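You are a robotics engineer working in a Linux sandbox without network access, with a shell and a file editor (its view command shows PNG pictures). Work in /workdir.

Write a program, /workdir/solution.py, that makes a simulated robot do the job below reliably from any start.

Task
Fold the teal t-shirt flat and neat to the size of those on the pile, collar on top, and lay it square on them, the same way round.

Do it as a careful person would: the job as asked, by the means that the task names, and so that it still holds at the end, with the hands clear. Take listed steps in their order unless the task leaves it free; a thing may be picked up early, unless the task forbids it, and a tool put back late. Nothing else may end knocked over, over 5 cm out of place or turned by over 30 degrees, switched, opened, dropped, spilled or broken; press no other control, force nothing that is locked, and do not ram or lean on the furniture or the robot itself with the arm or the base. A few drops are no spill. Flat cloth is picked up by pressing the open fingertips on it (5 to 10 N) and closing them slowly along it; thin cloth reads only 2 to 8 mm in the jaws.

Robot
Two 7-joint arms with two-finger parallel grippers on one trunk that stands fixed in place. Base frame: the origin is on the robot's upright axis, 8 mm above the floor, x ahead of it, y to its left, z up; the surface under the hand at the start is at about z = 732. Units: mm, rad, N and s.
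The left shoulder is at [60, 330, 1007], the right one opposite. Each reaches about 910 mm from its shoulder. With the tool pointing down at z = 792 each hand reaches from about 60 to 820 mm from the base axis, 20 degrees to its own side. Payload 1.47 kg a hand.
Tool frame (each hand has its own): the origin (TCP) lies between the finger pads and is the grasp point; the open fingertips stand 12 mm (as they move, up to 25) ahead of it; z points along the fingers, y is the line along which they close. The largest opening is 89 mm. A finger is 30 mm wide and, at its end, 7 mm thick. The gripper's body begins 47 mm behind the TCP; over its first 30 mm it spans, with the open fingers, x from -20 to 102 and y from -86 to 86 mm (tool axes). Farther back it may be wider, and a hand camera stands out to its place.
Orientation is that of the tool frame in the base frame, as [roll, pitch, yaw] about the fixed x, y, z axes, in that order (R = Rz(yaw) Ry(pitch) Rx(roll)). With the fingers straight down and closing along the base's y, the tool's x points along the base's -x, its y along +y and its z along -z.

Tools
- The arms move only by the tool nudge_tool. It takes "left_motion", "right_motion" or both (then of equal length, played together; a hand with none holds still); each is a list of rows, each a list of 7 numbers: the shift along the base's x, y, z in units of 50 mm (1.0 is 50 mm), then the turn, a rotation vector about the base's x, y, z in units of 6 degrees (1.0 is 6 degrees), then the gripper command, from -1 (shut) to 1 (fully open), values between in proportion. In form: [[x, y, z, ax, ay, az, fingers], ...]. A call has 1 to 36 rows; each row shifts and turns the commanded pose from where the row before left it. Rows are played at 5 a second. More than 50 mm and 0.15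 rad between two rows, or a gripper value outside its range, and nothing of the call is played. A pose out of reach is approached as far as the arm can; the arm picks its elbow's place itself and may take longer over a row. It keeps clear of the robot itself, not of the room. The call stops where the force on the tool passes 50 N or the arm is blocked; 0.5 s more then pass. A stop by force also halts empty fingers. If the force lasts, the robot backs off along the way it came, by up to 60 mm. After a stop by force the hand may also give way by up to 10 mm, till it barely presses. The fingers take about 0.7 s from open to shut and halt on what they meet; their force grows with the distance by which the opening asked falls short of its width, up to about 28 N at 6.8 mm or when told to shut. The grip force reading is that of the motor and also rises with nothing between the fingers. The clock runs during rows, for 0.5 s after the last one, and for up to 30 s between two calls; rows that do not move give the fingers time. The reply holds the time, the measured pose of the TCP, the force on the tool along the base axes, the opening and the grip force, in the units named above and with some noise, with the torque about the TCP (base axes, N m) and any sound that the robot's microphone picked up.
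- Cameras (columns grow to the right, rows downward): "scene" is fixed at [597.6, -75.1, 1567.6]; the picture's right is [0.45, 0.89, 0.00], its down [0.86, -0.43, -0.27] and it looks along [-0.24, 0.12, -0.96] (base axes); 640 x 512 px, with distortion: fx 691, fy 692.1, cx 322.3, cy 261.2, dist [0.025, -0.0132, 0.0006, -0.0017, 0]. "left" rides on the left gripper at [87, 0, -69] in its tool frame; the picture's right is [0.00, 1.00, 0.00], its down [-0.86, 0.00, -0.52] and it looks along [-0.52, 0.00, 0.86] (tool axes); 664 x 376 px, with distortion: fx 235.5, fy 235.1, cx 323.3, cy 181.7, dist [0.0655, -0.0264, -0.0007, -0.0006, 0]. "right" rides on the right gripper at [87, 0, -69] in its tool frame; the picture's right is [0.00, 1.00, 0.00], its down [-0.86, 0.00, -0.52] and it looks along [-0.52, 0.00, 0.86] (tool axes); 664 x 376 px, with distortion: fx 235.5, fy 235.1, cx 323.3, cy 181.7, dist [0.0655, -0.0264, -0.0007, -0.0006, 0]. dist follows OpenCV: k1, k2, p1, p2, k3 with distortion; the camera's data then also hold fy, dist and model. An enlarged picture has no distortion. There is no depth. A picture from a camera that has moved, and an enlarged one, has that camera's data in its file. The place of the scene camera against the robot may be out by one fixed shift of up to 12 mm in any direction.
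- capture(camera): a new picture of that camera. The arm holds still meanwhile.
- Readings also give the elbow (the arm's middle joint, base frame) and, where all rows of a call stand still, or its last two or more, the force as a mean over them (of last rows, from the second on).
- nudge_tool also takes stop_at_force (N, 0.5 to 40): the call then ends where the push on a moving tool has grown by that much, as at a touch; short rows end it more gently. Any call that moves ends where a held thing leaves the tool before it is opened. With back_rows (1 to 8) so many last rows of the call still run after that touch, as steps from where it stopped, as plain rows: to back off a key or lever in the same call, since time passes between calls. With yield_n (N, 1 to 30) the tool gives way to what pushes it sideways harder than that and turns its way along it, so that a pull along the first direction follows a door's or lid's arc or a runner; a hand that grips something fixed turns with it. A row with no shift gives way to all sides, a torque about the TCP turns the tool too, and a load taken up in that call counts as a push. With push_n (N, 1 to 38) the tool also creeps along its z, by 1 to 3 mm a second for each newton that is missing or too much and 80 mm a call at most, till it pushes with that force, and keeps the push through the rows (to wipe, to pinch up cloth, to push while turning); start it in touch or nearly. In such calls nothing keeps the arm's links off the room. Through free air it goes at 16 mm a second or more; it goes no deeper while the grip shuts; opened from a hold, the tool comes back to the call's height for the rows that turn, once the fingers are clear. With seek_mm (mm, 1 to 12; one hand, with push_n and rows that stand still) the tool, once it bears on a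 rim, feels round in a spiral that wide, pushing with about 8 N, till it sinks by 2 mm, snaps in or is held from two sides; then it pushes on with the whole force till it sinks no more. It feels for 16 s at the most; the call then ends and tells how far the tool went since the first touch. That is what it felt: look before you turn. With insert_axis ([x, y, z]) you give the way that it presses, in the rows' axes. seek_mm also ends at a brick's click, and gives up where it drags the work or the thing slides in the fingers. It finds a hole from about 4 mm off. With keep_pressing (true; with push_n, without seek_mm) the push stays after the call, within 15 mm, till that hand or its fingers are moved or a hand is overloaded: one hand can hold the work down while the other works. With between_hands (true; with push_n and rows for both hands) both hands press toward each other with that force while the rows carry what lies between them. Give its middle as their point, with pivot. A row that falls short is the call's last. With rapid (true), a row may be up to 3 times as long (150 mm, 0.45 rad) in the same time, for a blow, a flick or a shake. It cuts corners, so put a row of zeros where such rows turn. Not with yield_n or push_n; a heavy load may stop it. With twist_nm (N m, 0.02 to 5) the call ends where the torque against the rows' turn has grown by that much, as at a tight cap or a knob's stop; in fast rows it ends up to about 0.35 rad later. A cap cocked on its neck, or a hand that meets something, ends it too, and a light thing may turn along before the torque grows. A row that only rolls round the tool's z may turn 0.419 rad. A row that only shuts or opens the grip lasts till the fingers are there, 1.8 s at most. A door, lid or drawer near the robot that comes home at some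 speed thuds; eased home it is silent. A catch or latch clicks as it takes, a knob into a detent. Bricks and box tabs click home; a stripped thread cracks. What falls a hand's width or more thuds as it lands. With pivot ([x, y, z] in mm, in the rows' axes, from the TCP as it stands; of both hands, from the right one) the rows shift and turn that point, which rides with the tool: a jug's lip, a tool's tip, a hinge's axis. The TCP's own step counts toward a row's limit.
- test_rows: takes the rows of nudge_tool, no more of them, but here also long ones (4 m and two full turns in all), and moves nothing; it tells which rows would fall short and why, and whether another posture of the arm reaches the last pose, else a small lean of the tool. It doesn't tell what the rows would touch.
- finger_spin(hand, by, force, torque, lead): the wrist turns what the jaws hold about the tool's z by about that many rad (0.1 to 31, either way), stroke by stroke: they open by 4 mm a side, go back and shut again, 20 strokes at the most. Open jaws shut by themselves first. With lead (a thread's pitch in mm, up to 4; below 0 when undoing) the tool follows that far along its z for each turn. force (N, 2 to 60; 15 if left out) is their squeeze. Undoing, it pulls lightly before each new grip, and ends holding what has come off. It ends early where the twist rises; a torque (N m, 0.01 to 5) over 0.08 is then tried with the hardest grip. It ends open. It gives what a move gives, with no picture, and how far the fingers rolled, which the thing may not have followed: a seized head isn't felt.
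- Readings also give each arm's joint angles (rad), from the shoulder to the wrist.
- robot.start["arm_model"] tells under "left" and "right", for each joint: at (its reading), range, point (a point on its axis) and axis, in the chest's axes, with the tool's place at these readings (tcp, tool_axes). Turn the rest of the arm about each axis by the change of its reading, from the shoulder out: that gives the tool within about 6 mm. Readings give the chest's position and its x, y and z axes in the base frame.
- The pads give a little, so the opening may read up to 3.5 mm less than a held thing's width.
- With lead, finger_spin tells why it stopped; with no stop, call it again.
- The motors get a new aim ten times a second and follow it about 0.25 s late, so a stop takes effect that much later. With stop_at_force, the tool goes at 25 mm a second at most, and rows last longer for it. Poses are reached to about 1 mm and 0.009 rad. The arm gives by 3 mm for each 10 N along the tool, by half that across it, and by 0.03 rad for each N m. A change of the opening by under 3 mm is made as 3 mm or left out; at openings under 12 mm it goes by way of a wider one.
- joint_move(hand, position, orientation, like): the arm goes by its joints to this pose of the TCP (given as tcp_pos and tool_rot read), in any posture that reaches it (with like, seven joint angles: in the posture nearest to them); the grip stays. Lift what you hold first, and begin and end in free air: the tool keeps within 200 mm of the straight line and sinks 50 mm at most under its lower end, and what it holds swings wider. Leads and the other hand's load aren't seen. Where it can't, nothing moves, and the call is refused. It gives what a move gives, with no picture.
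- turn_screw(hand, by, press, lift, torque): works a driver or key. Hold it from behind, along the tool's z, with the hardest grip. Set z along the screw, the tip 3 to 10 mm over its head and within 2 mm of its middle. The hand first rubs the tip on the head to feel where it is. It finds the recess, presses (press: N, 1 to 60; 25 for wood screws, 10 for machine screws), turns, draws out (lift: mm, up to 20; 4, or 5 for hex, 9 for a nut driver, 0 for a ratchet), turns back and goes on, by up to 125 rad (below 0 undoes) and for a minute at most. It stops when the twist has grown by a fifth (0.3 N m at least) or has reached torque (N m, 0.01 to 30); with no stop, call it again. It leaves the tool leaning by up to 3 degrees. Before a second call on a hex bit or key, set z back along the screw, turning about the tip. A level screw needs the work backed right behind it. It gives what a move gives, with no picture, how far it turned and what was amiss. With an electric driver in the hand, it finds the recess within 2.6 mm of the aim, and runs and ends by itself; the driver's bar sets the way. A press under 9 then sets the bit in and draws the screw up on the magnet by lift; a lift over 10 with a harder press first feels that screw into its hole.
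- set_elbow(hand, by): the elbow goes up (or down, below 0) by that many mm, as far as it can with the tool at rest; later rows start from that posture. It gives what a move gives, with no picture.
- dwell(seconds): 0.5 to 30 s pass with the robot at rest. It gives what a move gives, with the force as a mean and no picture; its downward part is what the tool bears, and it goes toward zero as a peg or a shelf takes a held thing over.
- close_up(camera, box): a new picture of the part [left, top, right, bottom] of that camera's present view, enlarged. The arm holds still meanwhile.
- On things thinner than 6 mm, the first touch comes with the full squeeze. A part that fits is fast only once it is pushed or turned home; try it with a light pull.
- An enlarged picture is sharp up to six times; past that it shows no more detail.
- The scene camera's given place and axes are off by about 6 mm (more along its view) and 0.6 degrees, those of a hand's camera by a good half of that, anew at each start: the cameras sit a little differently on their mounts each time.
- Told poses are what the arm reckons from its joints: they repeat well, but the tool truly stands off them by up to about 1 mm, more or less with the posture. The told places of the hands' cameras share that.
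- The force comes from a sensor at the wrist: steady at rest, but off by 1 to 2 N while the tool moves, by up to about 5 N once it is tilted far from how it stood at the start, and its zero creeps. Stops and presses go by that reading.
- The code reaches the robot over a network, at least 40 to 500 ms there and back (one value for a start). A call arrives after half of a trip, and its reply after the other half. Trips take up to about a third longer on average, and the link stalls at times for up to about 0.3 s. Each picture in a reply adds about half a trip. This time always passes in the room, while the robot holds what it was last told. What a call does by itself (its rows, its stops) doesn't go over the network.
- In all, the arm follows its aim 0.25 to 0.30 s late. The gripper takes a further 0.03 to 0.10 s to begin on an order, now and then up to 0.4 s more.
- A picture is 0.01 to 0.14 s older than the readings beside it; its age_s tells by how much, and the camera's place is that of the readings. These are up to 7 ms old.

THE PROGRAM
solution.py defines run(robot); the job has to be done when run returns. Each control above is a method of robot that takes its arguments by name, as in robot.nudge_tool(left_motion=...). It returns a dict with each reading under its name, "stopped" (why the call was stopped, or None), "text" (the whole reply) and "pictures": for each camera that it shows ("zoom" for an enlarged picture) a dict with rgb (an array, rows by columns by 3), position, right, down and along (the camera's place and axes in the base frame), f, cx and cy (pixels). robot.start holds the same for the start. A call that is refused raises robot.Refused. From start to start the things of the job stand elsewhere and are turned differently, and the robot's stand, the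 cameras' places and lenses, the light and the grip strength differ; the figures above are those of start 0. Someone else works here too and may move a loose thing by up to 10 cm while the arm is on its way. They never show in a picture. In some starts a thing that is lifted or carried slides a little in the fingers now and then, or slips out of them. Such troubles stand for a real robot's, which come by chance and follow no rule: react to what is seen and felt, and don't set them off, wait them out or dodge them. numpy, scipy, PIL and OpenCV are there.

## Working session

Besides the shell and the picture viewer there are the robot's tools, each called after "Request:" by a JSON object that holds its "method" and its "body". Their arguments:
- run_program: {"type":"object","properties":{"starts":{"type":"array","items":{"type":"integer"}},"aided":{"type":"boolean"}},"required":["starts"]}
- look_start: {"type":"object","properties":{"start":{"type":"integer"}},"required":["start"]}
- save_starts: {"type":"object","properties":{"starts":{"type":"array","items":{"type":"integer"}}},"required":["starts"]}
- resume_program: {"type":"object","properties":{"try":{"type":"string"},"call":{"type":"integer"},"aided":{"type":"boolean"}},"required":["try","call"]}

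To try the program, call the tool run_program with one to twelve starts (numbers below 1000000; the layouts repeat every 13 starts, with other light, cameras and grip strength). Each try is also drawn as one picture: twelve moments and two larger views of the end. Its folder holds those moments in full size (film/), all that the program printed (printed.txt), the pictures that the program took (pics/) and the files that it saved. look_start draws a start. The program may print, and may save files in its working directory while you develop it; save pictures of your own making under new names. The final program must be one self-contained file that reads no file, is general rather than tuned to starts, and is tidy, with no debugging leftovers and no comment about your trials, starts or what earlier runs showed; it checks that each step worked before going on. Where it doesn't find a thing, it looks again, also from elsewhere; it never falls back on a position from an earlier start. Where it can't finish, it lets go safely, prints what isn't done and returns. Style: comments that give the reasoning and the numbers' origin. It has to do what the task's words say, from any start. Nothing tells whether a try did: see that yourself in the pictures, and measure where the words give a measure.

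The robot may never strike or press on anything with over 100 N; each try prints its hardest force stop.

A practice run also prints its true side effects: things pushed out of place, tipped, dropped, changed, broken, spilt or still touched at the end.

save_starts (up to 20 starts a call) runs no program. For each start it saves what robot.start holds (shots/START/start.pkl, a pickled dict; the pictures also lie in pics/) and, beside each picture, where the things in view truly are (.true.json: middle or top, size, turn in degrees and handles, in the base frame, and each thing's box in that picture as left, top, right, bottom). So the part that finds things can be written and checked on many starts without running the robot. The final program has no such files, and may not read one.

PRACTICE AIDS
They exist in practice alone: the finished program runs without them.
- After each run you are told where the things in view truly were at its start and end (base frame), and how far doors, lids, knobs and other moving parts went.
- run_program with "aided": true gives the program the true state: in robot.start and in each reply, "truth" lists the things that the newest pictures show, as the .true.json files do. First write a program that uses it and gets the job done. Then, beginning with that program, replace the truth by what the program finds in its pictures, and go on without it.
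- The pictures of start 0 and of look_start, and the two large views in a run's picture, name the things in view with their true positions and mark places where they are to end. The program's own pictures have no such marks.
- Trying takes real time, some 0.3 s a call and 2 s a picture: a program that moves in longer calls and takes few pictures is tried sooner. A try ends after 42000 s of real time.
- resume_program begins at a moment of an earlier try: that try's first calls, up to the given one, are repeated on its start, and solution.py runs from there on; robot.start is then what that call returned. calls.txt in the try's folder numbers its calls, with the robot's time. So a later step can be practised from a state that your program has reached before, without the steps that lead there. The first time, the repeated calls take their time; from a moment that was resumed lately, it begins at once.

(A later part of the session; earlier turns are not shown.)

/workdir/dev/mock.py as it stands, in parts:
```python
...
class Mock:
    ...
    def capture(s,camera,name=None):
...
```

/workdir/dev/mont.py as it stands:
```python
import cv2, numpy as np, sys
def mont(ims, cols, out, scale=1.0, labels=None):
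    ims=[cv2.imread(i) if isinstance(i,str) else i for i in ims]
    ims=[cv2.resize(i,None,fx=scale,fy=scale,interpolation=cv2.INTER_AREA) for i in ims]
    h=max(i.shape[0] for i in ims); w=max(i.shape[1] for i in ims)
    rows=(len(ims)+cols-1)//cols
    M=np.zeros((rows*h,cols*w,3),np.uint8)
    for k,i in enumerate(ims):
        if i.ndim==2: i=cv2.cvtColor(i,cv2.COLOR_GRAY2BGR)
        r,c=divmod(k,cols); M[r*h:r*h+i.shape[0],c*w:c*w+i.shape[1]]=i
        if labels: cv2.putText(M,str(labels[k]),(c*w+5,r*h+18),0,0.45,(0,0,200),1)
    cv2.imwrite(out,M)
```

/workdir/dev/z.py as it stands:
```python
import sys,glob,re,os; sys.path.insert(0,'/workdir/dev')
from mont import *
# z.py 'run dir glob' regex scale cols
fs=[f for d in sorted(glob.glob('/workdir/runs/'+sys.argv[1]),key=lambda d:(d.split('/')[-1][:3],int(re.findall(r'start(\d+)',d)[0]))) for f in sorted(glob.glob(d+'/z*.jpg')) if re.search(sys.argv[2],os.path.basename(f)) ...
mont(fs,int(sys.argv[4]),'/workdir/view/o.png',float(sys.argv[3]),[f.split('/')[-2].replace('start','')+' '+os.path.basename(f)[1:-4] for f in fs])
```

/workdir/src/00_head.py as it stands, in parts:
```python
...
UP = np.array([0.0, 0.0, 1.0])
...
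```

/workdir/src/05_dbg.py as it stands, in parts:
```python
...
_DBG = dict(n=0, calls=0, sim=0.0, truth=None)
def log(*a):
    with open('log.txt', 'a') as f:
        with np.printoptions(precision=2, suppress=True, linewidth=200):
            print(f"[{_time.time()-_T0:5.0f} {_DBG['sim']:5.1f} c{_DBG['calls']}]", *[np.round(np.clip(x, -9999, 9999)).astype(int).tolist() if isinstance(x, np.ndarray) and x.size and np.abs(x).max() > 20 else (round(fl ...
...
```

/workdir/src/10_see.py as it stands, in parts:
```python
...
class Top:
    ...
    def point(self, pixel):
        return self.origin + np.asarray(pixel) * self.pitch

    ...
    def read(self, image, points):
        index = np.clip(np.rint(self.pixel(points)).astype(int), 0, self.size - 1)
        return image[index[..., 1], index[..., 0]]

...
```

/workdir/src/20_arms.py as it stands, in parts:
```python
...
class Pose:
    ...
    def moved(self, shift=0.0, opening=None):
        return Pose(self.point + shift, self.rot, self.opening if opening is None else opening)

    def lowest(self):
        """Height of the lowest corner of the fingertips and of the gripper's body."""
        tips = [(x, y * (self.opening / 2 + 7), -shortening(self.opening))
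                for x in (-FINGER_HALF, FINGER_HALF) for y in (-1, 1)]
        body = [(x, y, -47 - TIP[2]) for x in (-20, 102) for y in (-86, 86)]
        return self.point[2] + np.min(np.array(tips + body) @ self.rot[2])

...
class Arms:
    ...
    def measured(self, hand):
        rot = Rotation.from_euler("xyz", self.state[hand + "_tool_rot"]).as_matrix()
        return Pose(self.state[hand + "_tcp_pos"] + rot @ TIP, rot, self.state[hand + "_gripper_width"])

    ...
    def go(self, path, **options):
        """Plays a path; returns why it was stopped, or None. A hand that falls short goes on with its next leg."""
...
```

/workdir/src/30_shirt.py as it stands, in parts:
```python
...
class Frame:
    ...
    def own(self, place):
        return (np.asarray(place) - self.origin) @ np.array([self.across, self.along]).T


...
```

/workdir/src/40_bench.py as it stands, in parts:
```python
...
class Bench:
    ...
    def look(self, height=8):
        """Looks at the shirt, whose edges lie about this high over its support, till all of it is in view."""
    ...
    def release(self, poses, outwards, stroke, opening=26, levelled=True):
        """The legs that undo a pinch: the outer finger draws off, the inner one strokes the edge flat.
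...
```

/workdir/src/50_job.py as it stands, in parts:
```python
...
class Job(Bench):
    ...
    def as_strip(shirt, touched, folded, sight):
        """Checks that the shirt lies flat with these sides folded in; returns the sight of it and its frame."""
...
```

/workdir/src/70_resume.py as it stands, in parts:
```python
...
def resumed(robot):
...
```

View /workdir/view/o.png

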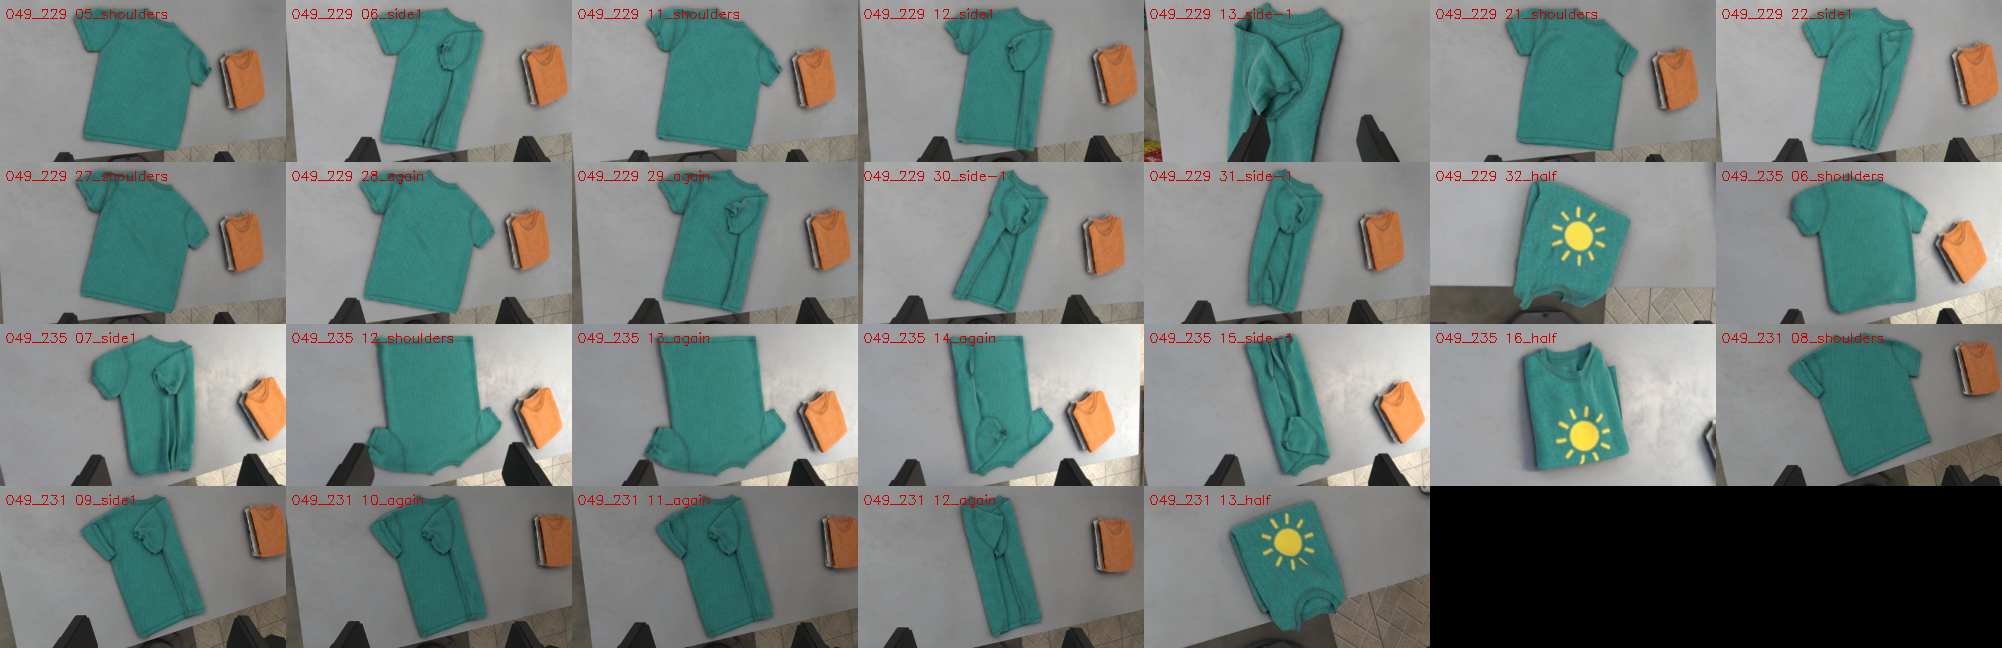

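```bash
cd /workdir; python3 - <<'P'
import re
for s,keys in ((229,['widths 5.45 428.9','widths 4.66 432.05','widths 16.92','widths 8.29']),(235,['widths 6.05'])):
    L=open(f'runs/049_start{s}/log.txt').read().split('\n')
    for k in keys:
        i=next(i for i,l in enumerate(L) if k in l); j=max(j for j in range(i) if '] grips' in L[j])
        print('==',s,k)
        for l in L[j:i+(14 if '16.92' in k else 0)]: print(re.sub(r'^\[[^c]*(c\d+)\]',r'\1',l)[:330])
P
```

```text
== 229 widths 5.45 428.9
c48 grips 1.58 [('left', -11, 24, 31), ('right', -11, 0, 19)]
c49   l 17 [734, -82, 750] w 3.6 F [-0.5 -0.9  3.1] q [ 0.2  1.2  0.7  1.  -1.1  0.8  0.9]
c49   r 17 [482, 41, 746] w 2.8 F [-0.9 -2.5  8.2] q [ 0.7  0.6  0.   1.9 -0.   0.7  0.9]
c50   l 13 [781, 145, 759] w 3.2 F [-0.9  0.3  0.7] q [-0.4  1.4  1.1  0.9 -0.7  1.   0. ]
c50   r 13 [498, 132, 753] w 2.8 F [ 0.  -0.4  0.6] q [ 0.9  1.1 -0.   0.9 -0.2  1.4  1.2]
c52   l 15 [599, 298, 1149] w 88.8 F [-0.7  0.5  0.4] q [-1.7  0.7  2.   1.9 -0.5  1.   0.5]
c52   r 15 [605, -30, 1139] w 88.8 F [-0.1 -0.3 -0.1] q [ 0.4 -0.   0.   1.8  0.4  0.7 -0.2]
c53   jm left [ 0.2 -0.2 -0.3  1.9  0.4  1.  -0.1]
c55 look side1 99736.0 0.0 True
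c56 pile moved? 0.0 0.0
== 229 widths 4.66 432.05
c106 grips 1.58 [('left', -10, 24, 31), ('right', -10, 0, 19)]
c107   l 17 [733, -79, 750] w 3.2 F [-0.3 -1.1  4.3] q [ 0.2  1.3  0.8  1.  -1.2  0.9  0.9]
c107   r 17 [477, 44, 746] w 2.8 F [-0.6 -2.3  7.5] q [ 0.2  0.7  0.6  1.8 -0.5  0.8  1.2]
c108   l 13 [778, 160, 757] w 2.8 F [-0.5  0.4  0.7] q [-0.4  1.4  1.2  1.  -0.7  1.   0. ]
c108   r 13 [493, 136, 753] w 2.4 F [ 0.2 -0.2 -0.6] q [ 0.7  1.1  0.4  0.9 -0.6  1.4  1.3]
c110   l 15 [595, 303, 1146] w 88.8 F [-0.6  0.6 -0.1] q [-1.7  0.7  2.1  1.9 -0.6  1.1  0.6]
c110   r 15 [598, -26, 1141] w 88.8 F [ 0.3 -0.5 -0.9] q [-0.3 -0.   0.8  1.8  0.4  0.8 -0.2]
c111   jm left [ 0.2 -0.2 -0.3  1.9  0.4  1.  -0.1]
c113 look side1 101340.0 0.0 True
c114 pile moved? 0.0 0.0
== 229 widths 16.92
c115 grips 2.63 [('left', -9, 24, 30), ('right', 21, 29, 28)]
c116   l 17 [802, 336, 751] w 2.0 F [-0.3  1.   5.1] q [ 0.1  0.9 -0.2  1.4  0.5  0.4 -0.5]
c116   r 17 [531, 309, 754] w 3.6 F [-0.7  1.1  4.2] q [ 0.8  1.1  0.3  1.  -0.9  0.7  1.1]
c117   l 13 [762, 93, 773] w 2.0 F [-0.5  0.  -0.2] q [ 0.6  1.1 -0.2  0.9 -0.4  1.   0.6]
c117   r 13 [523, 228, 754] w 3.2 F [0.1 0.3 1.3] q [ 0.3  1.   0.7  1.5 -0.5  0.4  1.2]
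c118   l 14 [738, 26, 846] w 60.0 F [-0.4 -0.2  0.2] q [ 0.4  1.   0.5  1.  -1.   1.2  0.9] SHORT [138, -315, -303] 0.76
c118   r 14 [511, 147, 832] w 60.4 F [ 0.1  0.  -0.5] q [-0.   0.7  0.9  1.8 -0.4  0.4  1.1] SHORT [-94, 133, -308] 0.79
c118    ! left hand out of reach, approached as far as the arm can: row 9 (row 9: the arm would meet the other arm; short by 72.0 mm and 0.0 rad) / right hand out of reach, approached as far as the arm can: row 9 (row 9: the arm would meet the other arm; short by 66.0 mm and 0.0 rad)
c119   r 7 [511, 143, 837] w 60.4 F [ 0.3 -0.1 -0.5] q [-0.1  0.7  0.9  1.8 -0.4  0.4  1.1] SHORT [-93, 129, -303] 0.78
c119   l 7 [738, 26, 846] w 60.0 F [-0.2 -0.3  0.3] q [ 0.4  1.   0.5  1.  -1.   1.2  0.9] SHORT [138, -315, -303] 0.76
c119    ! right hand out of reach, approached as far as the arm can: row 1 (row 1: the arm would meet the other arm; short by 59.0 mm and 0.0 rad)
c120   l 6 [738, 26, 846] w 65.2 F [-0.1 -0.1  0. ] q [ 0.4  1.   0.5  1.  -1.   1.2  0.9] SHORT [138, -315, -303] 0.76
c120   r 6 [521, 131, 868] w 64.3 F [ 0.  -0.2 -0.4] q [-0.2  0.8  1.1  1.8 -0.7  0.6  1.2] SHORT [-84, 117, -272] 0.71
c120    ! left hand out of reach, approached as far as the arm can: row 1 (row 1: the arm would meet the other arm; short by 79.0 mm and 0.122 rad) / right hand out of reach, approached as far as the arm can: row 1 (row 1: the arm would meet the other arm; short by 23.0 mm and 0.052 rad)
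c121   r 4 [521, 131, 868] w 70.4 F [ 0.  -0.1 -0.5] q [-0.2  0.8  1.1  1.8 -0.7  0.6  1.2] SHORT [-84, 117, -273] 0.71
c121    ! right hand out of reach, approached as far as the arm can: row 1 (row 1: the arm would meet the other arm; short by 76.0 mm and 0.175 rad)
c122   l 6 [738, 27, 845] w 69.2 F [-0.4 -0.8 -0.1] q [ 0.4  1.   0.5  1.  -1.   1.2  0.9] SHORT [138, -315, -303] 0.76
c122   r 6 [521, 131, 868] w 73.2 F [ 0.   0.  -0.5] q [-0.2  0.8  1.1  1.8 -0.7  0.6  1.2] SHORT [-84, 117, -273] 0.71
c122    ! left hand out of reach, approached as far as the arm can: row 1 (row 1: the arm would meet the other arm; short by 69.0 mm and 0.105 rad) / right hand out of reach, approached as far as the arm can: row 1 (row 1: the arm would meet the other arm; short by 42.0 mm and 0.105 rad) / stopped in row 1 (left hand): the arm w
c123   r 4 [524, 127, 877] w 77.2 F [-0.1  0.  -0.7] q [-0.3  0.8  1.1  1.8 -0.7  0.6  1.2] SHORT [-81, 113, -263] 0.68
c123    ! right hand out of reach, approached as far as the arm can: row 1 (row 1: the arm would meet the other arm; short by 65.0 mm and 0.157 rad)
c126   l 6 [738, 27, 846] w 72.0 F [-0.5 -0.5 -0.1] q [ 0.4  1.   0.5  1.  -1.   1.2  0.9] SHORT [138, -279, -302] 0.75
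c126   r 6 [524, 127, 877] w 80.4 F [ 0.   0.  -0.5] q [-0.3  0.8  1.1  1.8 -0.7  0.6  1.2] SHORT [-81, 149, -264] 0.64
c126    ! left hand out of reach, approached as far as the arm can: row 1 (row 1: the arm would meet the other arm; short by 64.0 mm and 0.105 rad) / right hand out of reach, approached as far as the arm can: row 1 (row 1: the arm would meet the other arm; short by 43.0 mm and 0.087 rad) / stopped in row 1 (left hand): the arm w
c127   jm right [ 0.2 -0.   0.2  1.8  0.4  0.7 -0.2]
c129 look side-1 27340.0 0.0 True
c130 pile moved? 0.0 0.0
c130 widths 16.92 227.03 [[-9999, -9999, -68, 29, 88], [-9999, -9999, 87, 90, 91]]
c130 setback the shirt no longer lies flat
c130 widths 17.7 226.9 [[-9999, -9999, -71, 29, 88], [-9999, -9999, 87, 90, 91]]
c130 restart the shirt no longer lies flat
c131   l 4 [733, 29, 858] w 72.0 F [-0.1 -0.4 -0.2] q [ 0.3  1.   0.5  1.  -1.   1.2  0.9] SHORT [29, -13, -64] 0.0
c131   r 4 [605, -23, 1144] w 80.4 F [ 0.1 -0.2 -0.7] q [ 0.2 -0.   0.2  1.8  0.4  0.8 -0.2]
c131    ! left hand out of reach, approached as far as the arm can: row 2 (row 2: the arm would meet the other arm; short by 16.0 mm and 0.0 rad)
c132   r 1 [605, -23, 1144] w 80.4 F [ 0.1 -0.2 -0.7] q [ 0.2 -0.   0.2  1.8  0.4  0.8 -0.2]
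c133   l 5 [733, 29, 859] w 75.2 F [-0.3 -0.3  0. ] q [ 0.4  1.   0.5  1.  -1.   1.2  0.9] SHORT [22, -272, -289] 0.75
c133   r 5 [605, -23, 1144] w 80.4 F [ 0.1 -0.4 -0.7] q [ 0.2 -0.   0.2  1.8  0.4  0.8 -0.2] SHORT [-110, 3, 2] 0.07
c133    ! left hand out of reach, approached as far as the arm can: row 1 (row 1: the arm would meet the other arm; short by 82.0 mm and 0.157 rad) / right hand out of reach, approached as far as the arm can: row 1 (row 1: the arm would meet the other arm; short by 22.0 mm and 0.017 rad)
c134   r 2 [605, -23, 1144] w 85.2 F [ 0.2 -0.4 -0.6] q [ 0.2 -0.   0.2  1.8  0.4  0.8 -0.2] SHORT [-110, 3, 2] 0.07
c134    ! right hand out of reach, approached as far as the arm can: row 1 (row 1: the arm would meet the other arm; short by 55.0 mm and 0.035 rad)
c135   jm left [-0.2  0.2  0.2  1.4  0.4  1.  -0.1]
== 229 widths 8.29
c219 grips 1.9 [('left', -8, 36, 37), ('right', -8, 0, 19)]
c220   l 17 [786, -58, 755] w 4.0 F [-0.3 -1.   5.2] q [ 0.4  1.2  0.2  1.  -0.8  0.5  0.9]
c220   r 17 [486, 28, 746] w 2.8 F [-0.8 -2.8  9.5] q [ 0.6  0.6  0.2  1.9 -0.1  0.7  0.9]
c221   l 12 [814, 117, 760] w 3.6 F [-0.5  0.7  1.2] q [-0.3  1.4  0.9  0.9 -0.4  0.8 -0.1]
c221   r 12 [498, 125, 753] w 2.4 F [ 0.5 -0.3  0.8] q [ 0.9  1.   0.   1.  -0.3  1.3  1.2]
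c223   l 15 [598, 301, 1147] w 88.8 F [-0.7  0.3  0.7] q [-2.   0.4  2.1  1.9 -0.1  0.9  0.2]
c223   r 15 [601, -29, 1141] w 88.8 F [-0.1 -0.2  0.4] q [ 0.3 -0.   0.1  1.8  0.4  0.7 -0.2]
c224   jm left [ 0.2 -0.2 -0.3  1.9  0.4  1.  -0.1]
c226 look side1 94224.0 0.0 True
c227 pile moved? 0.0 0.0
== 235 widths 6.05
c53 grips 1.31 [('left', 1, 30, 28), ('right', 1, 0, 28)]
c54   l 17 [704, -126, 759] w 2.0 F [-0.2 -1.7  5. ] q [ 0.5  1.1  0.3  1.  -0.9  0.8  1.2]
c54   r 17 [434, -48, 752] w 3.2 F [-0.2 -1.5  7.1] q [-0.   0.4  0.7  2.2 -0.4  0.6  0.9]
c55   l 13 [699, 133, 763] w 2.0 F [ 0.  -0.3  0.2] q [-0.5  1.1  0.9  1.4 -0.4  0.8  0.3]
c55   r 13 [429, 44, 761] w 3.2 F [-0.4 -0.2  0.7] q [ 0.6  0.8  0.5  1.5 -0.6  1.4  1.2]
c57   l 15 [525, 248, 1154] w 88.8 F [-0.3 -0.1 -0.1] q [-0.8 -0.5  0.6  2.1  0.8  1.2 -0.4]
c57   r 15 [529, -82, 1148] w 88.8 F [ 0.1  0.1 -0.2] q [-0.1 -0.4  0.4  2.   0.6  0.9 -0.3]
c59 look side1 101008.0 0.0 True
c60 pile moved? 0.0 0.0
```

```bash
cd /workdir; python3 - <<'P'
import re,glob
# hem width after a two-handed side fold, by run, with whether the levelled release was refused
for r in ('033','039','041','046','049'):
    out=[]
    for d in sorted(glob.glob(f'runs/{r}_*')):
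        try: L=open(d+'/log.txt').read().split('\n')
        except: continue
        for i,l in enumerate(L):
            if '] grips' in l and l.count("('")==2 and any('] side [' in x for x in L[max(i-6,0):i]):
                sd=[x for x in L[max(i-6,0):i] if '] side [' in x][-1]; side=0 if '[-' not in sd else 1
                j=next((j for j in range(i,len(L)) if '] widths' in L[j]),None)
                if j is None or any('setback' in x for x in L[i:j]): continue
                w=eval(L[j][L[j].index('[['):])[side]
                t='T' if any('] test' in x for x in L[i:j]) else ''; s='S' if any('SHORT' in x for x in L[i:j]) else ''
                out.append(f"{d.split('start')[1]}:{w[0]}{t}{s}")
    print(r,' '.join(out))
P
```

```text
033 200:93 200:90 201:91 201:98 202:83S 202:68 204:86S 204:96S 205:94S 205:91S 205:89 205:91 205:94S 205:93S 206:74 206:-14 206:86 206:86 206:84 207:85S 207:87 208:88 208:90 209:88S 209:91 211:88 211:87 211:85 211:88 211:87
039 212:88 212:91 213:85 213:82 214:79 214:88 215:97 215:92 216:92 216:79 217:76 217:82 218:85 219:88 219:66 220:47S 220:80S 220:88 221:89 221:90 222:86 222:90
041 112:83 112:87 113:89T 113:89 119:89TS 119:83 125:86 125:85 125:92 126:83S 126:85 127:85 140:84 140:93 140:88S 153:85TS 153:87 153:91S 166:90 166:90 166:86 192:88 23:85TS 23:79 23:86 36:92TS 36:86TS
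046 10:91 101:86 140:90 153:88S 153:93 166:92 192:92 23:84 36:89 36:91 49:86 62:82TS 62:87 88:79T
049 10:76T 10:78 10:88TS 10:86 127:89 127:88 127:93 140:63 140:69 140:88 153:91T 153:91 228:86 228:87 229:63 229:85 229:-9999S 229:29 229:83 23:87 23:83 231:92S 231:91 235:51 235:89 235:79 236:81T 236:88 36:90T 36:91 36:88TS 36:89 49:92 49:88 49:96 49:84
```

```bash
cd /workdir; cat dev/bx.sh src/70_resume.py; cat dev/resume.py; sed -n 40,57p runs/049_start229/calls.txt; sed -n 46,60p runs/049_start235/calls.txt; ls runs/049_start229/s0*.pkl runs/049_start235/s0*.pkl; grep -E 'felt' runs/049_start229/log.txt runs/049_start235/log.txt
```

```text
cd /workdir; python3 dev/resume.py "$@"; dev/build.sh 00_head.py 05_dbg.py 10_see.py 20_arms.py 30_shirt.py 40_bench.py 50_job.py 70_resume.py 80_x.py


ARM = {'left': {'at': [0.83339, -0.19757, -0.35989, 2.15723, -0.07505, 1.17059, -2.63213], 'range': [[-3.05433, 3.05433], [-2.02458, 2.05949], [-3.05433, 3.05433], [-0.05236, 3.15905], [-3.05433, 3.05433], [-1.65806, 3.10669], [-3.05433, 3.05433]], 'point': [[60.0, 330.0, 0.0], [60.0, 330.0, 0.0], [21.3, 372.6, 287.3], [67.4, 349.3, 296.9], [371.9, 185.9, 234.7], [371.9, 185.9, 234.7], [438.3, 148.9, 137.7]], 'axis': [[0.0, 0.0, -1.0], [0.7403, 0.6723, 0.0], [0.1319, -0.1453, -0.9806], [0.4607, 0.8849, -0.0691], [-0.8041, 0.4491, 0.3896], [0.4876, 0.8731, 0.0], [0.0, 0.0, 1.0]], 'slides': [False, False, False, False, False, False, False], 'tcp': [438.3, 148.9, -12.1], 'tool_axes': [[-1.0, -0.0001, 0.0], [-0.0001, 1.0, 0.0], [0.0, 0.0, -1.0]]}, 'right': {'at': [1.15384, -0.33632, -0.65048, 2.11883, -0.20822, 1.29905, -2.55342], 'range': [[-3.05433, 3.05433], [-2.02458, 2.05949], [-3.05433, 3.05433], [-0.05236, 3.15905], [-3.05433, 3.05433], [-1.65806, 3.10669], [-3.05433, 3.05433]],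 'point': [[60.0, -330.0, 0.0], [60.0, -330.0, 0.0], [20.8, -418.4, 276.6], [65.9, -395.2, 290.4], [366.3, -214.4, 271.7], [366.3, -214.4, 271.7], [429.6, -172.2, 174.8]], 'axis': [[0.0, 0.0, 1.0], [-0.9143, 0.405, 0.0], [-0.1337, -0.3018, 0.944], [-0.4961, 0.8449, 0.1999], [0.8019, 0.5342, -0.2677], [-0.5542, 0.8324, 0.0007], [0.0003, 0.001, -1.0]], 'slides': [False, False, False, False, False, False, False], 'tcp': [429.6, -172.0, 25.0], 'tool_axes': [[-1.0, 0.0006, -0.0003], [0.0006, 1.0, 0.001], [0.0003, 0.001, -1.0]]}}
STATES = [{'time': 214.1, 'z': 734.1486406811886, 'table': [[813.0, -838.0], [828.0, -833.0], [958.0, -663.0], [1013.0, -503.0], [1063.0, -93.0], [1088.0, 302.0], [1088.0, 342.0], [1083.0, 347.0], [1073.0, 352.0], [893.0, 377.0], [533.0, 422.0], [478.0, 422.0], [448.0, 412.0], [443.0, 402.0], [393.0, 57.0], [293.0, -743.0], [293.0, -753.0], [318.0, -768.0], [538.0, -808.0], [633.0, -823.0], [668.0, -828.0], [753.0, -838.0]], 'pile': ([624.9, -519.6], -0.11229215679549798), 'pile_height': 42.811983868755874, 'hands': ('left', 'right'), 'where': [639.0, -238.0], 'shirt': ([424.4505868893709, 9.004992812147096], -0.14857591131459125), 'V': {}}]
def resumed(robot):
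    robot.start.setdefault('arm_model', ARM)
    s = min(STATES, key=lambda s: abs(s['time'] - robot.start['time'])); V.update(s['V']); log('variant', V)
    job = Job(robot); job.z = s['z']; job.arms.floor = job.z + 110; job.where = np.array(s['where'])
    job.plan = plan = Top(job.where, 900, 5.0); job.table_edge = np.array(s['table']); job.table_map = plan.depth(plan.fill(job.table_edge))
    job.pile = Frame(*s['pile']); job.pile_height = s['pile_height']; job.pile_map = -plan.depth(plan.fill(job.pile.place(FOLDED))); job.placer = 'right'
    if s['shirt']: job.shirt = Frame(*s['shirt'])
    return job
"""resume.py TRY:NN[:key=value...] ... : writes src/70_resume.py, which restores the job's state at those records."""
import sys,pickle,numpy as np,re
states=[]
for a in sys.argv[1:]:
    t,n,*kv=a.split(':'); s=pickle.load(open(f'/workdir/runs/{t}/s{int(n):02d}.pkl','rb'))
    tm=float([l for l in open(f'/workdir/runs/{t}/calls.txt') if l.split()[0]==str(s['call'])][0].split()[1])
    states.append(dict(time=tm,z=float(s['z']),table=np.round(s['table']).tolist(),pile=(np.round(s['pile'][0],1).tolist(),float(s['pile'][1])),pile_height=float(s['pile_height']),hands=s['hands'],where=np.round(s['where']).tolist(),
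        shirt=s.get('shirt'),V={k:eval(v) for k,v in (x.split('=') for x in kv)}))
    print(t,s['name'],'call',s['call'],'time',tm)
arm=open('/workdir/old/src_v3/59_xlib.py').readline()
open('/workdir/src/70_resume.py','w').write(f'''

{arm}STATES = {states!r}
def resumed(robot):
    robot.start.setdefault('arm_model', ARM)
    s = min(STATES, key=lambda s: abs(s['time'] - robot.start['time'])); V.update(s['V']); log('variant', V)
    job = Job(robot); job.z = s['z']; job.arms.floor = job.z + 110; job.where = np.array(s['where'])
    job.plan = plan = Top(job.where, 900, 5.0); job.table_edge = np.array(s['table']); job.table_map = plan.depth(plan.fill(job.table_edge))
    job.pile = Frame(*s['pile']); job.pile_height = s['pile_height']; job.pile_map = -plan.depth(plan.fill(job.pile.place(FOLDED))); job.placer = 'right'
    if s['shirt']: job.shirt = Frame(*s['shirt'])
    return job
''')
40 85.8 s test_rows
41 89.7 s nudge_tool
42 93.5 s nudge_tool
43 96.4 s nudge_tool
44 104.5 s nudge_tool
45 104.7 s capture
46 104.9 s capture
47 105.2 s close_up
48 105.9 s test_rows
49 110.7 s nudge_tool
50 114.8 s nudge_tool
51 115.0 s test_rows
52 119.5 s nudge_tool
53 123.0 s joint_move
54 123.1 s capture
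55 123.3 s capture
56 123.7 s close_up
57 125.7 s nudge_tool
46 104.4 s nudge_tool
47 108.1 s nudge_tool
48 110.0 s nudge_tool
49 117.1 s nudge_tool
50 117.2 s capture
51 117.5 s capture
52 117.9 s close_up
53 118.6 s test_rows
54 122.8 s nudge_tool
55 126.9 s nudge_tool
56 127.0 s test_rows
57 131.8 s nudge_tool
58 131.9 s capture
59 132.2 s capture
60 132.6 s close_up
runs/049_start229/s02.pkl
runs/049_start229/s03.pkl
runs/049_start229/s04.pkl
runs/049_start229/s05.pkl
runs/049_start229/s06.pkl
runs/049_start229/s07.pkl
runs/049_start229/s08.pkl
runs/049_start229/s09.pkl
runs/049_start235/s02.pkl
runs/049_start235/s03.pkl
runs/049_start235/s04.pkl
runs/049_start235/s05.pkl
runs/049_start235/s06.pkl
runs/049_start235/s07.pkl
runs/049_start235/s08.pkl
runs/049_start235/s09.pkl
runs/049_start229/log.txt:[   12  12.6 c6] felt 723.9 742.66
runs/049_start229/log.txt:[   22  22.1 c11] felt 784.66 781.94
runs/049_start235/log.txt:[   13  13.9 c6] felt 748.45 749.48
runs/049_start235/log.txt:[   23  23.6 c11] felt 791.48 789.97
```

```bash
cd /workdir; cat > src/80_x.py <<'E'


def run(robot):
    self = resumed(robot); arms = self.arms
    def snap(name):
        p = robot.capture(camera='right')['pictures']['right']; cv2.imwrite(f'x{name}_r.jpg', p['rgb'][..., ::-1])
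        p = robot.capture(camera='scene')['pictures']['scene']; cv2.imwrite(f'x{name}_s.jpg', p['rgb'][..., ::-1])
        m = arms.measured('right'); log(name, self.shirt.own(m.point[:2]), m.lowest() - self.z, m.opening)
    snap('0')
    path = self.release(dict(arms.aim), [-self.shirt.across] * 2, 15)
    for k, leg in enumerate(path[:4]):
        self.go([leg]); snap(str(k + 1))
    self.go(path[4:]); _DBG['name'] = 'side1'
    with contextlib.suppress(Setback): self.as_strip(self.shirt, [1], [1], self.look())
E
bash dev/bx.sh 049_start229:06 049_start235:07
```

```text
049_start229 side1 call 56 time 123.7
049_start235 side1 call 60 time 132.6
1862 solution.py
```

Request:
{"method": "resume_program", "body": {"try": "049_start229", "call": 50}}

```text
start 229: the program ran to its end; ended at 129 s after 19 calls; force stops 0; side effects: none; picture: runs/050_start229/film.png
truly, at the start (base frame, mm): teal t-shirt middle [640.0, 20.0, 768.0], its own corners (two of the hem, then the upper outer ends) [[655.0, 9.0, 744.0], [638.0, 73.0, 744.0], [626.0, 114.0, 748.0], [684.0, -69.0, 743.0]], the middle of its top edge [670.0, 131.0, 744.0], 24% lying open; folded orange t-shirt middle [712.0, -269.0, 774.0], turned -72.0 degrees; folded white t-shirt middle [721.0, -257.0, 752.0], turned -75.0 degrees
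truly, at the end (base frame, mm): teal t-shirt middle [691.0, 173.0, 747.0], its own corners (two of the hem, then the upper outer ends) [[469.0, 182.0, 757.0], [497.0, 336.0, 753.0], [834.0, 348.0, 744.0], [790.0, 159.0, 763.0]], the middle of its top edge [876.0, 96.0, 744.0], 73% lying open
```

```bash
cd /workdir; grep -vE '\]   ' runs/050_start229/log.txt | cut -c1-170; python3 - <<'P'
import sys,glob,re; sys.path.insert(0,'/workdir/dev')
from mont import *
fs=sorted(glob.glob('/workdir/runs/050_start229/x*_r.jpg'))+glob.glob('/workdir/runs/050_start229/z*.jpg')+sorted(glob.glob('/workdir/runs/050_start229/x[024]_s.jpg'))
mont(fs,3,'/workdir/view/o.png',0.95,[f.split('/')[-1] for f in fs])
P
```

```text
[  670   0.0 c0] variant {'one': False, 'redo': False, 'mess': None, 'tries': 7}
[  675 114.8 c0] 0 [41, 45] 6.53 2.8
[  687 116.3 c1] 1 [29, 46] 7.21 26.4
[  698 117.8 c2] 2 [5, 46] 7.68 44.4
[  714 120.5 c3] 3 [-14, 47] 21.46 60.0
[  721 122.1 c4] 4 [-15, 41] 66.5 60.0
[  726 128.3 c8] look side1 100200.0 0.0 True
[  727 128.3 c9] pile moved? 0.0 0.0
[  727 128.3 c9] widths 5.32 429.05 [[64, 66, 73, 79, 82], [156, 155, 154, 236, 156]]
```

View /workdir/view/o.png

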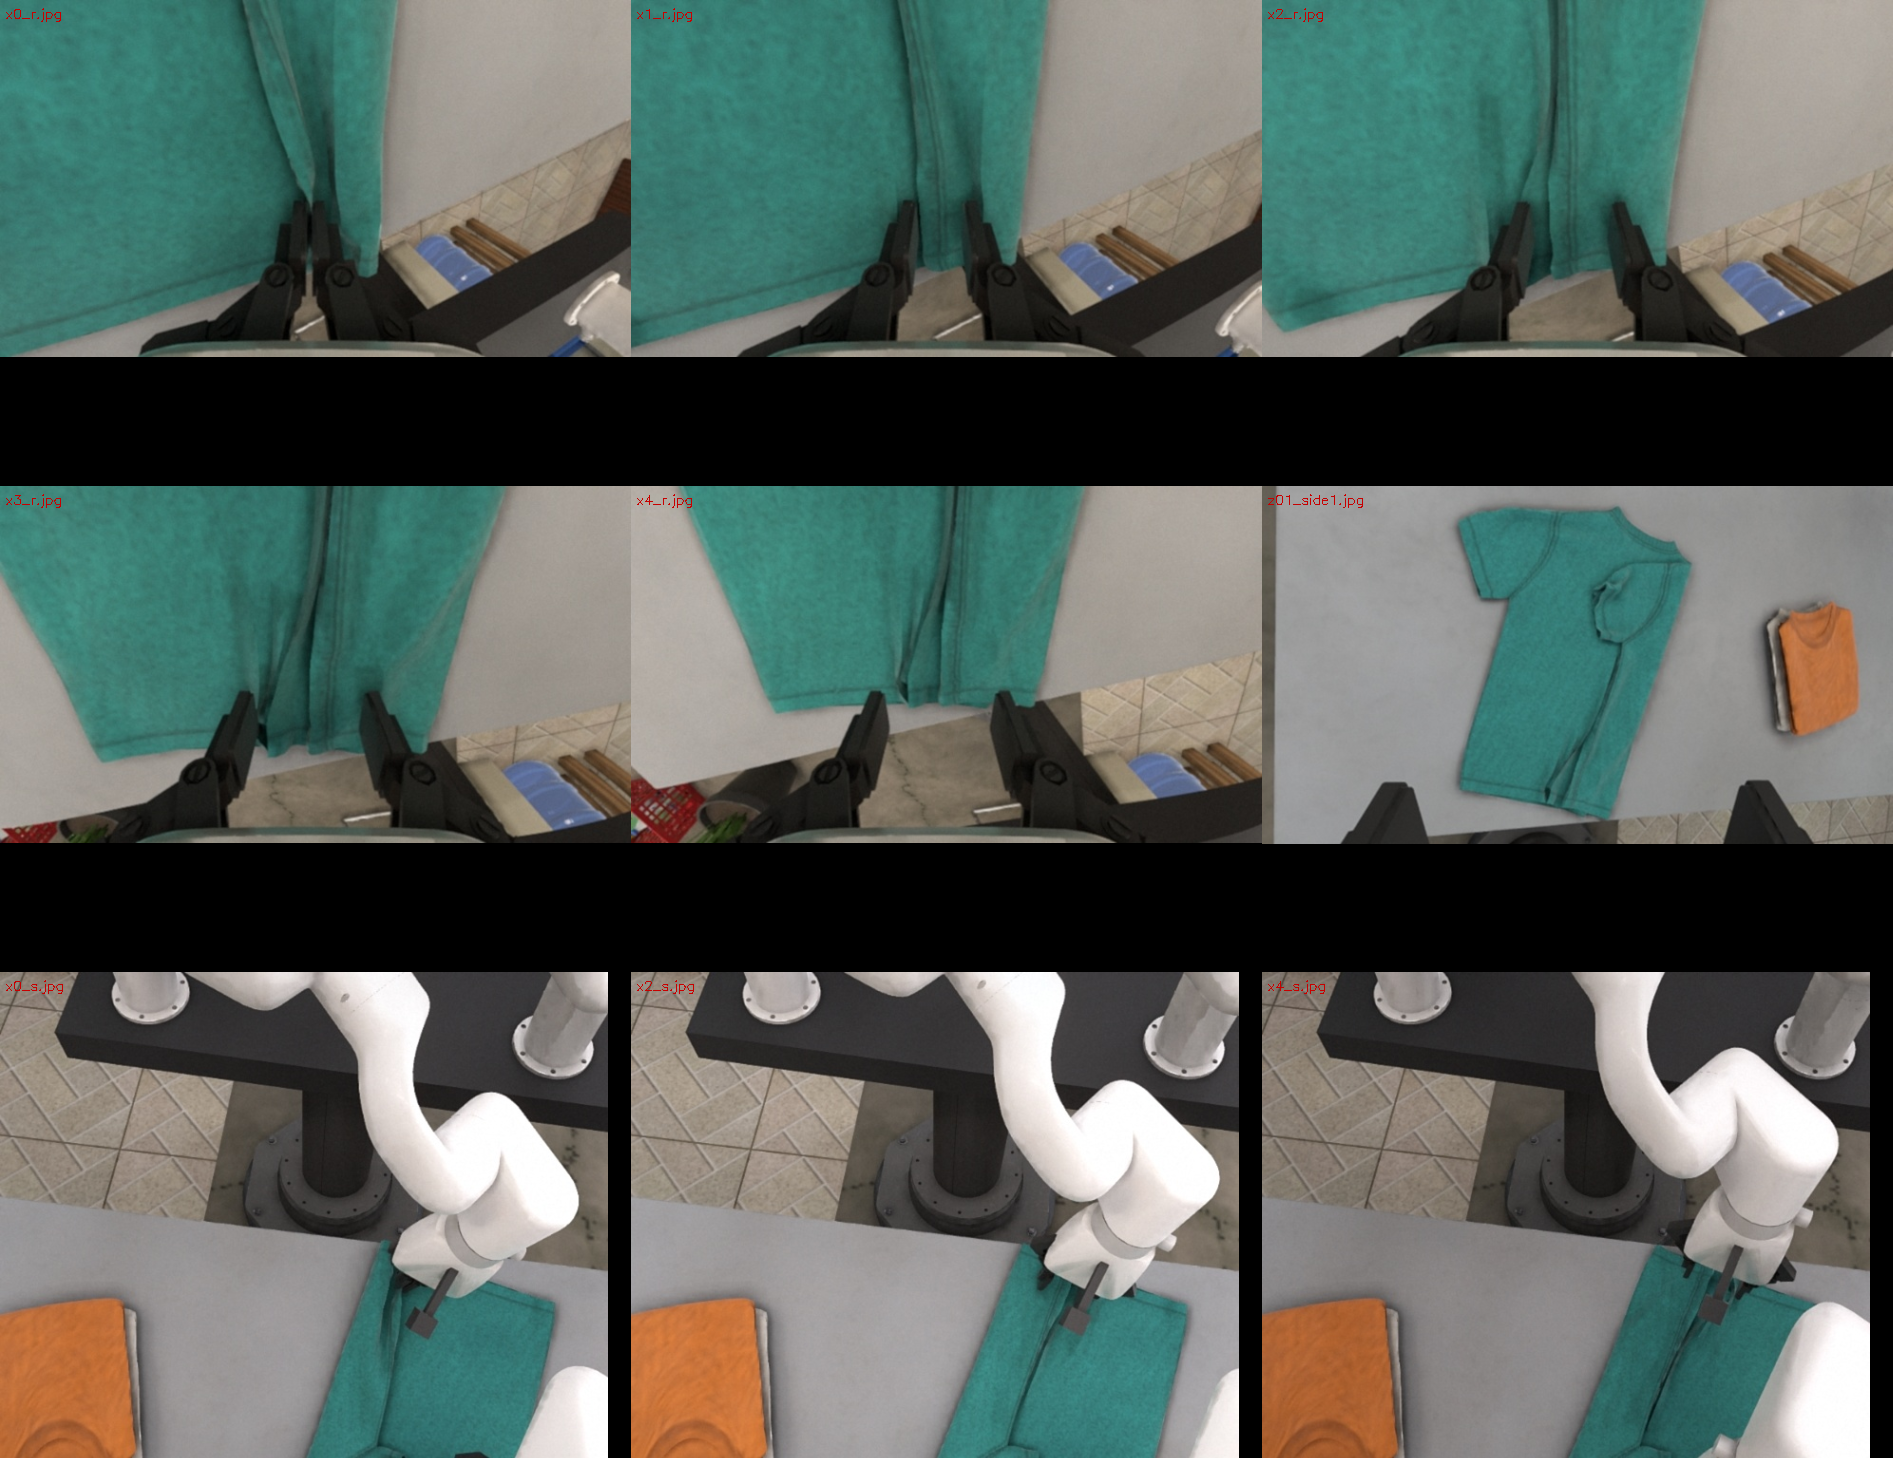

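```bash
cd /workdir; cat > src/80_x.py <<'E'


def run(robot):
    self = resumed(robot); arms = self.arms
    path = self.release(dict(arms.aim), [-self.shirt.across] * 2, 15)
    for k, up in enumerate((3, 8, 8)):
        path[k] = ({h: p.moved(up * UP) for h, p in path[k][0].items()}, path[k][1])
    self.go(path); _DBG['name'] = 'side1'
    with contextlib.suppress(Setback): self.as_strip(self.shirt, [1], [1], self.look())
E
bash dev/bx.sh 049_start229:06 049_start235:07
```

```text
049_start229 side1 call 56 time 123.7
049_start235 side1 call 60 time 132.6
1857 solution.py
```

Request:
{"method": "resume_program", "body": {"try": "049_start229", "call": 50}}

```text
start 229: the program ran to its end; ended at 124 s after 5 calls; force stops 0; side effects: none; picture: runs/051_start229/film.png
truly, at the start (base frame, mm): teal t-shirt middle [640.0, 20.0, 768.0], its own corners (two of the hem, then the upper outer ends) [[655.0, 9.0, 744.0], [638.0, 73.0, 744.0], [626.0, 114.0, 748.0], [684.0, -69.0, 743.0]], the middle of its top edge [670.0, 131.0, 744.0], 24% lying open; folded orange t-shirt middle [712.0, -269.0, 774.0], turned -72.0 degrees; folded white t-shirt middle [721.0, -257.0, 752.0], turned -75.0 degrees
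truly, at the end (base frame, mm): teal t-shirt middle [691.0, 167.0, 747.0], its own corners (two of the hem, then the upper outer ends) [[460.0, 142.0, 757.0], [494.0, 334.0, 753.0], [834.0, 348.0, 744.0], [790.0, 158.0, 763.0]], the middle of its top edge [878.0, 98.0, 744.0], 74% lying open
```

Request:
{"method": "resume_program", "body": {"try": "049_start235", "call": 55}}

```text
start 235: the program ran to its end; ended at 138 s after 7 calls; force stops 0; side effects: none; picture: runs/052_start235/film.png
truly, at the start (base frame, mm): teal t-shirt middle [583.0, -67.0, 775.0], its own corners (two of the hem, then the upper outer ends) [[602.0, -67.0, 750.0], [549.0, -26.0, 750.0], [516.0, 0.0, 754.0], [671.0, -112.0, 750.0]], the middle of its top edge [541.0, 40.0, 750.0], 24% lying open; folded orange t-shirt middle [546.0, -301.0, 780.0], turned -60.0 degrees; folded white t-shirt middle [552.0, -295.0, 759.0], turned -62.0 degrees
truly, at the end (base frame, mm): teal t-shirt middle [600.0, 121.0, 755.0], its own corners (two of the hem, then the upper outer ends) [[379.0, 69.0, 759.0], [399.0, 226.0, 755.0], [696.0, 301.0, 754.0], [696.0, 129.0, 766.0]], the middle of its top edge [795.0, 91.0, 751.0], 72% lying open; folded orange t-shirt middle [546.0, -301.0, 780.0], turned -60.0 degrees; folded white t-shirt middle [552.0, -295.0, 759.0], turned -62.0 degrees
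```

```bash
cd /workdir; grep -hE 'widths' runs/05[12]_*/log.txt | cut -c1-170; python3 dev/z.py '05[012]_*' 'side' 0.9 3
```

```text
[   64 123.1 c5] widths 3.44 429.82 [[86, 83, 82, 80, 81], [156, 154, 154, 237, 156]]
[  641 138.0 c7] widths 3.3 439.89 [[75, 84, 88, 84, 88], [144, 154, 158, 230, 166]]
```

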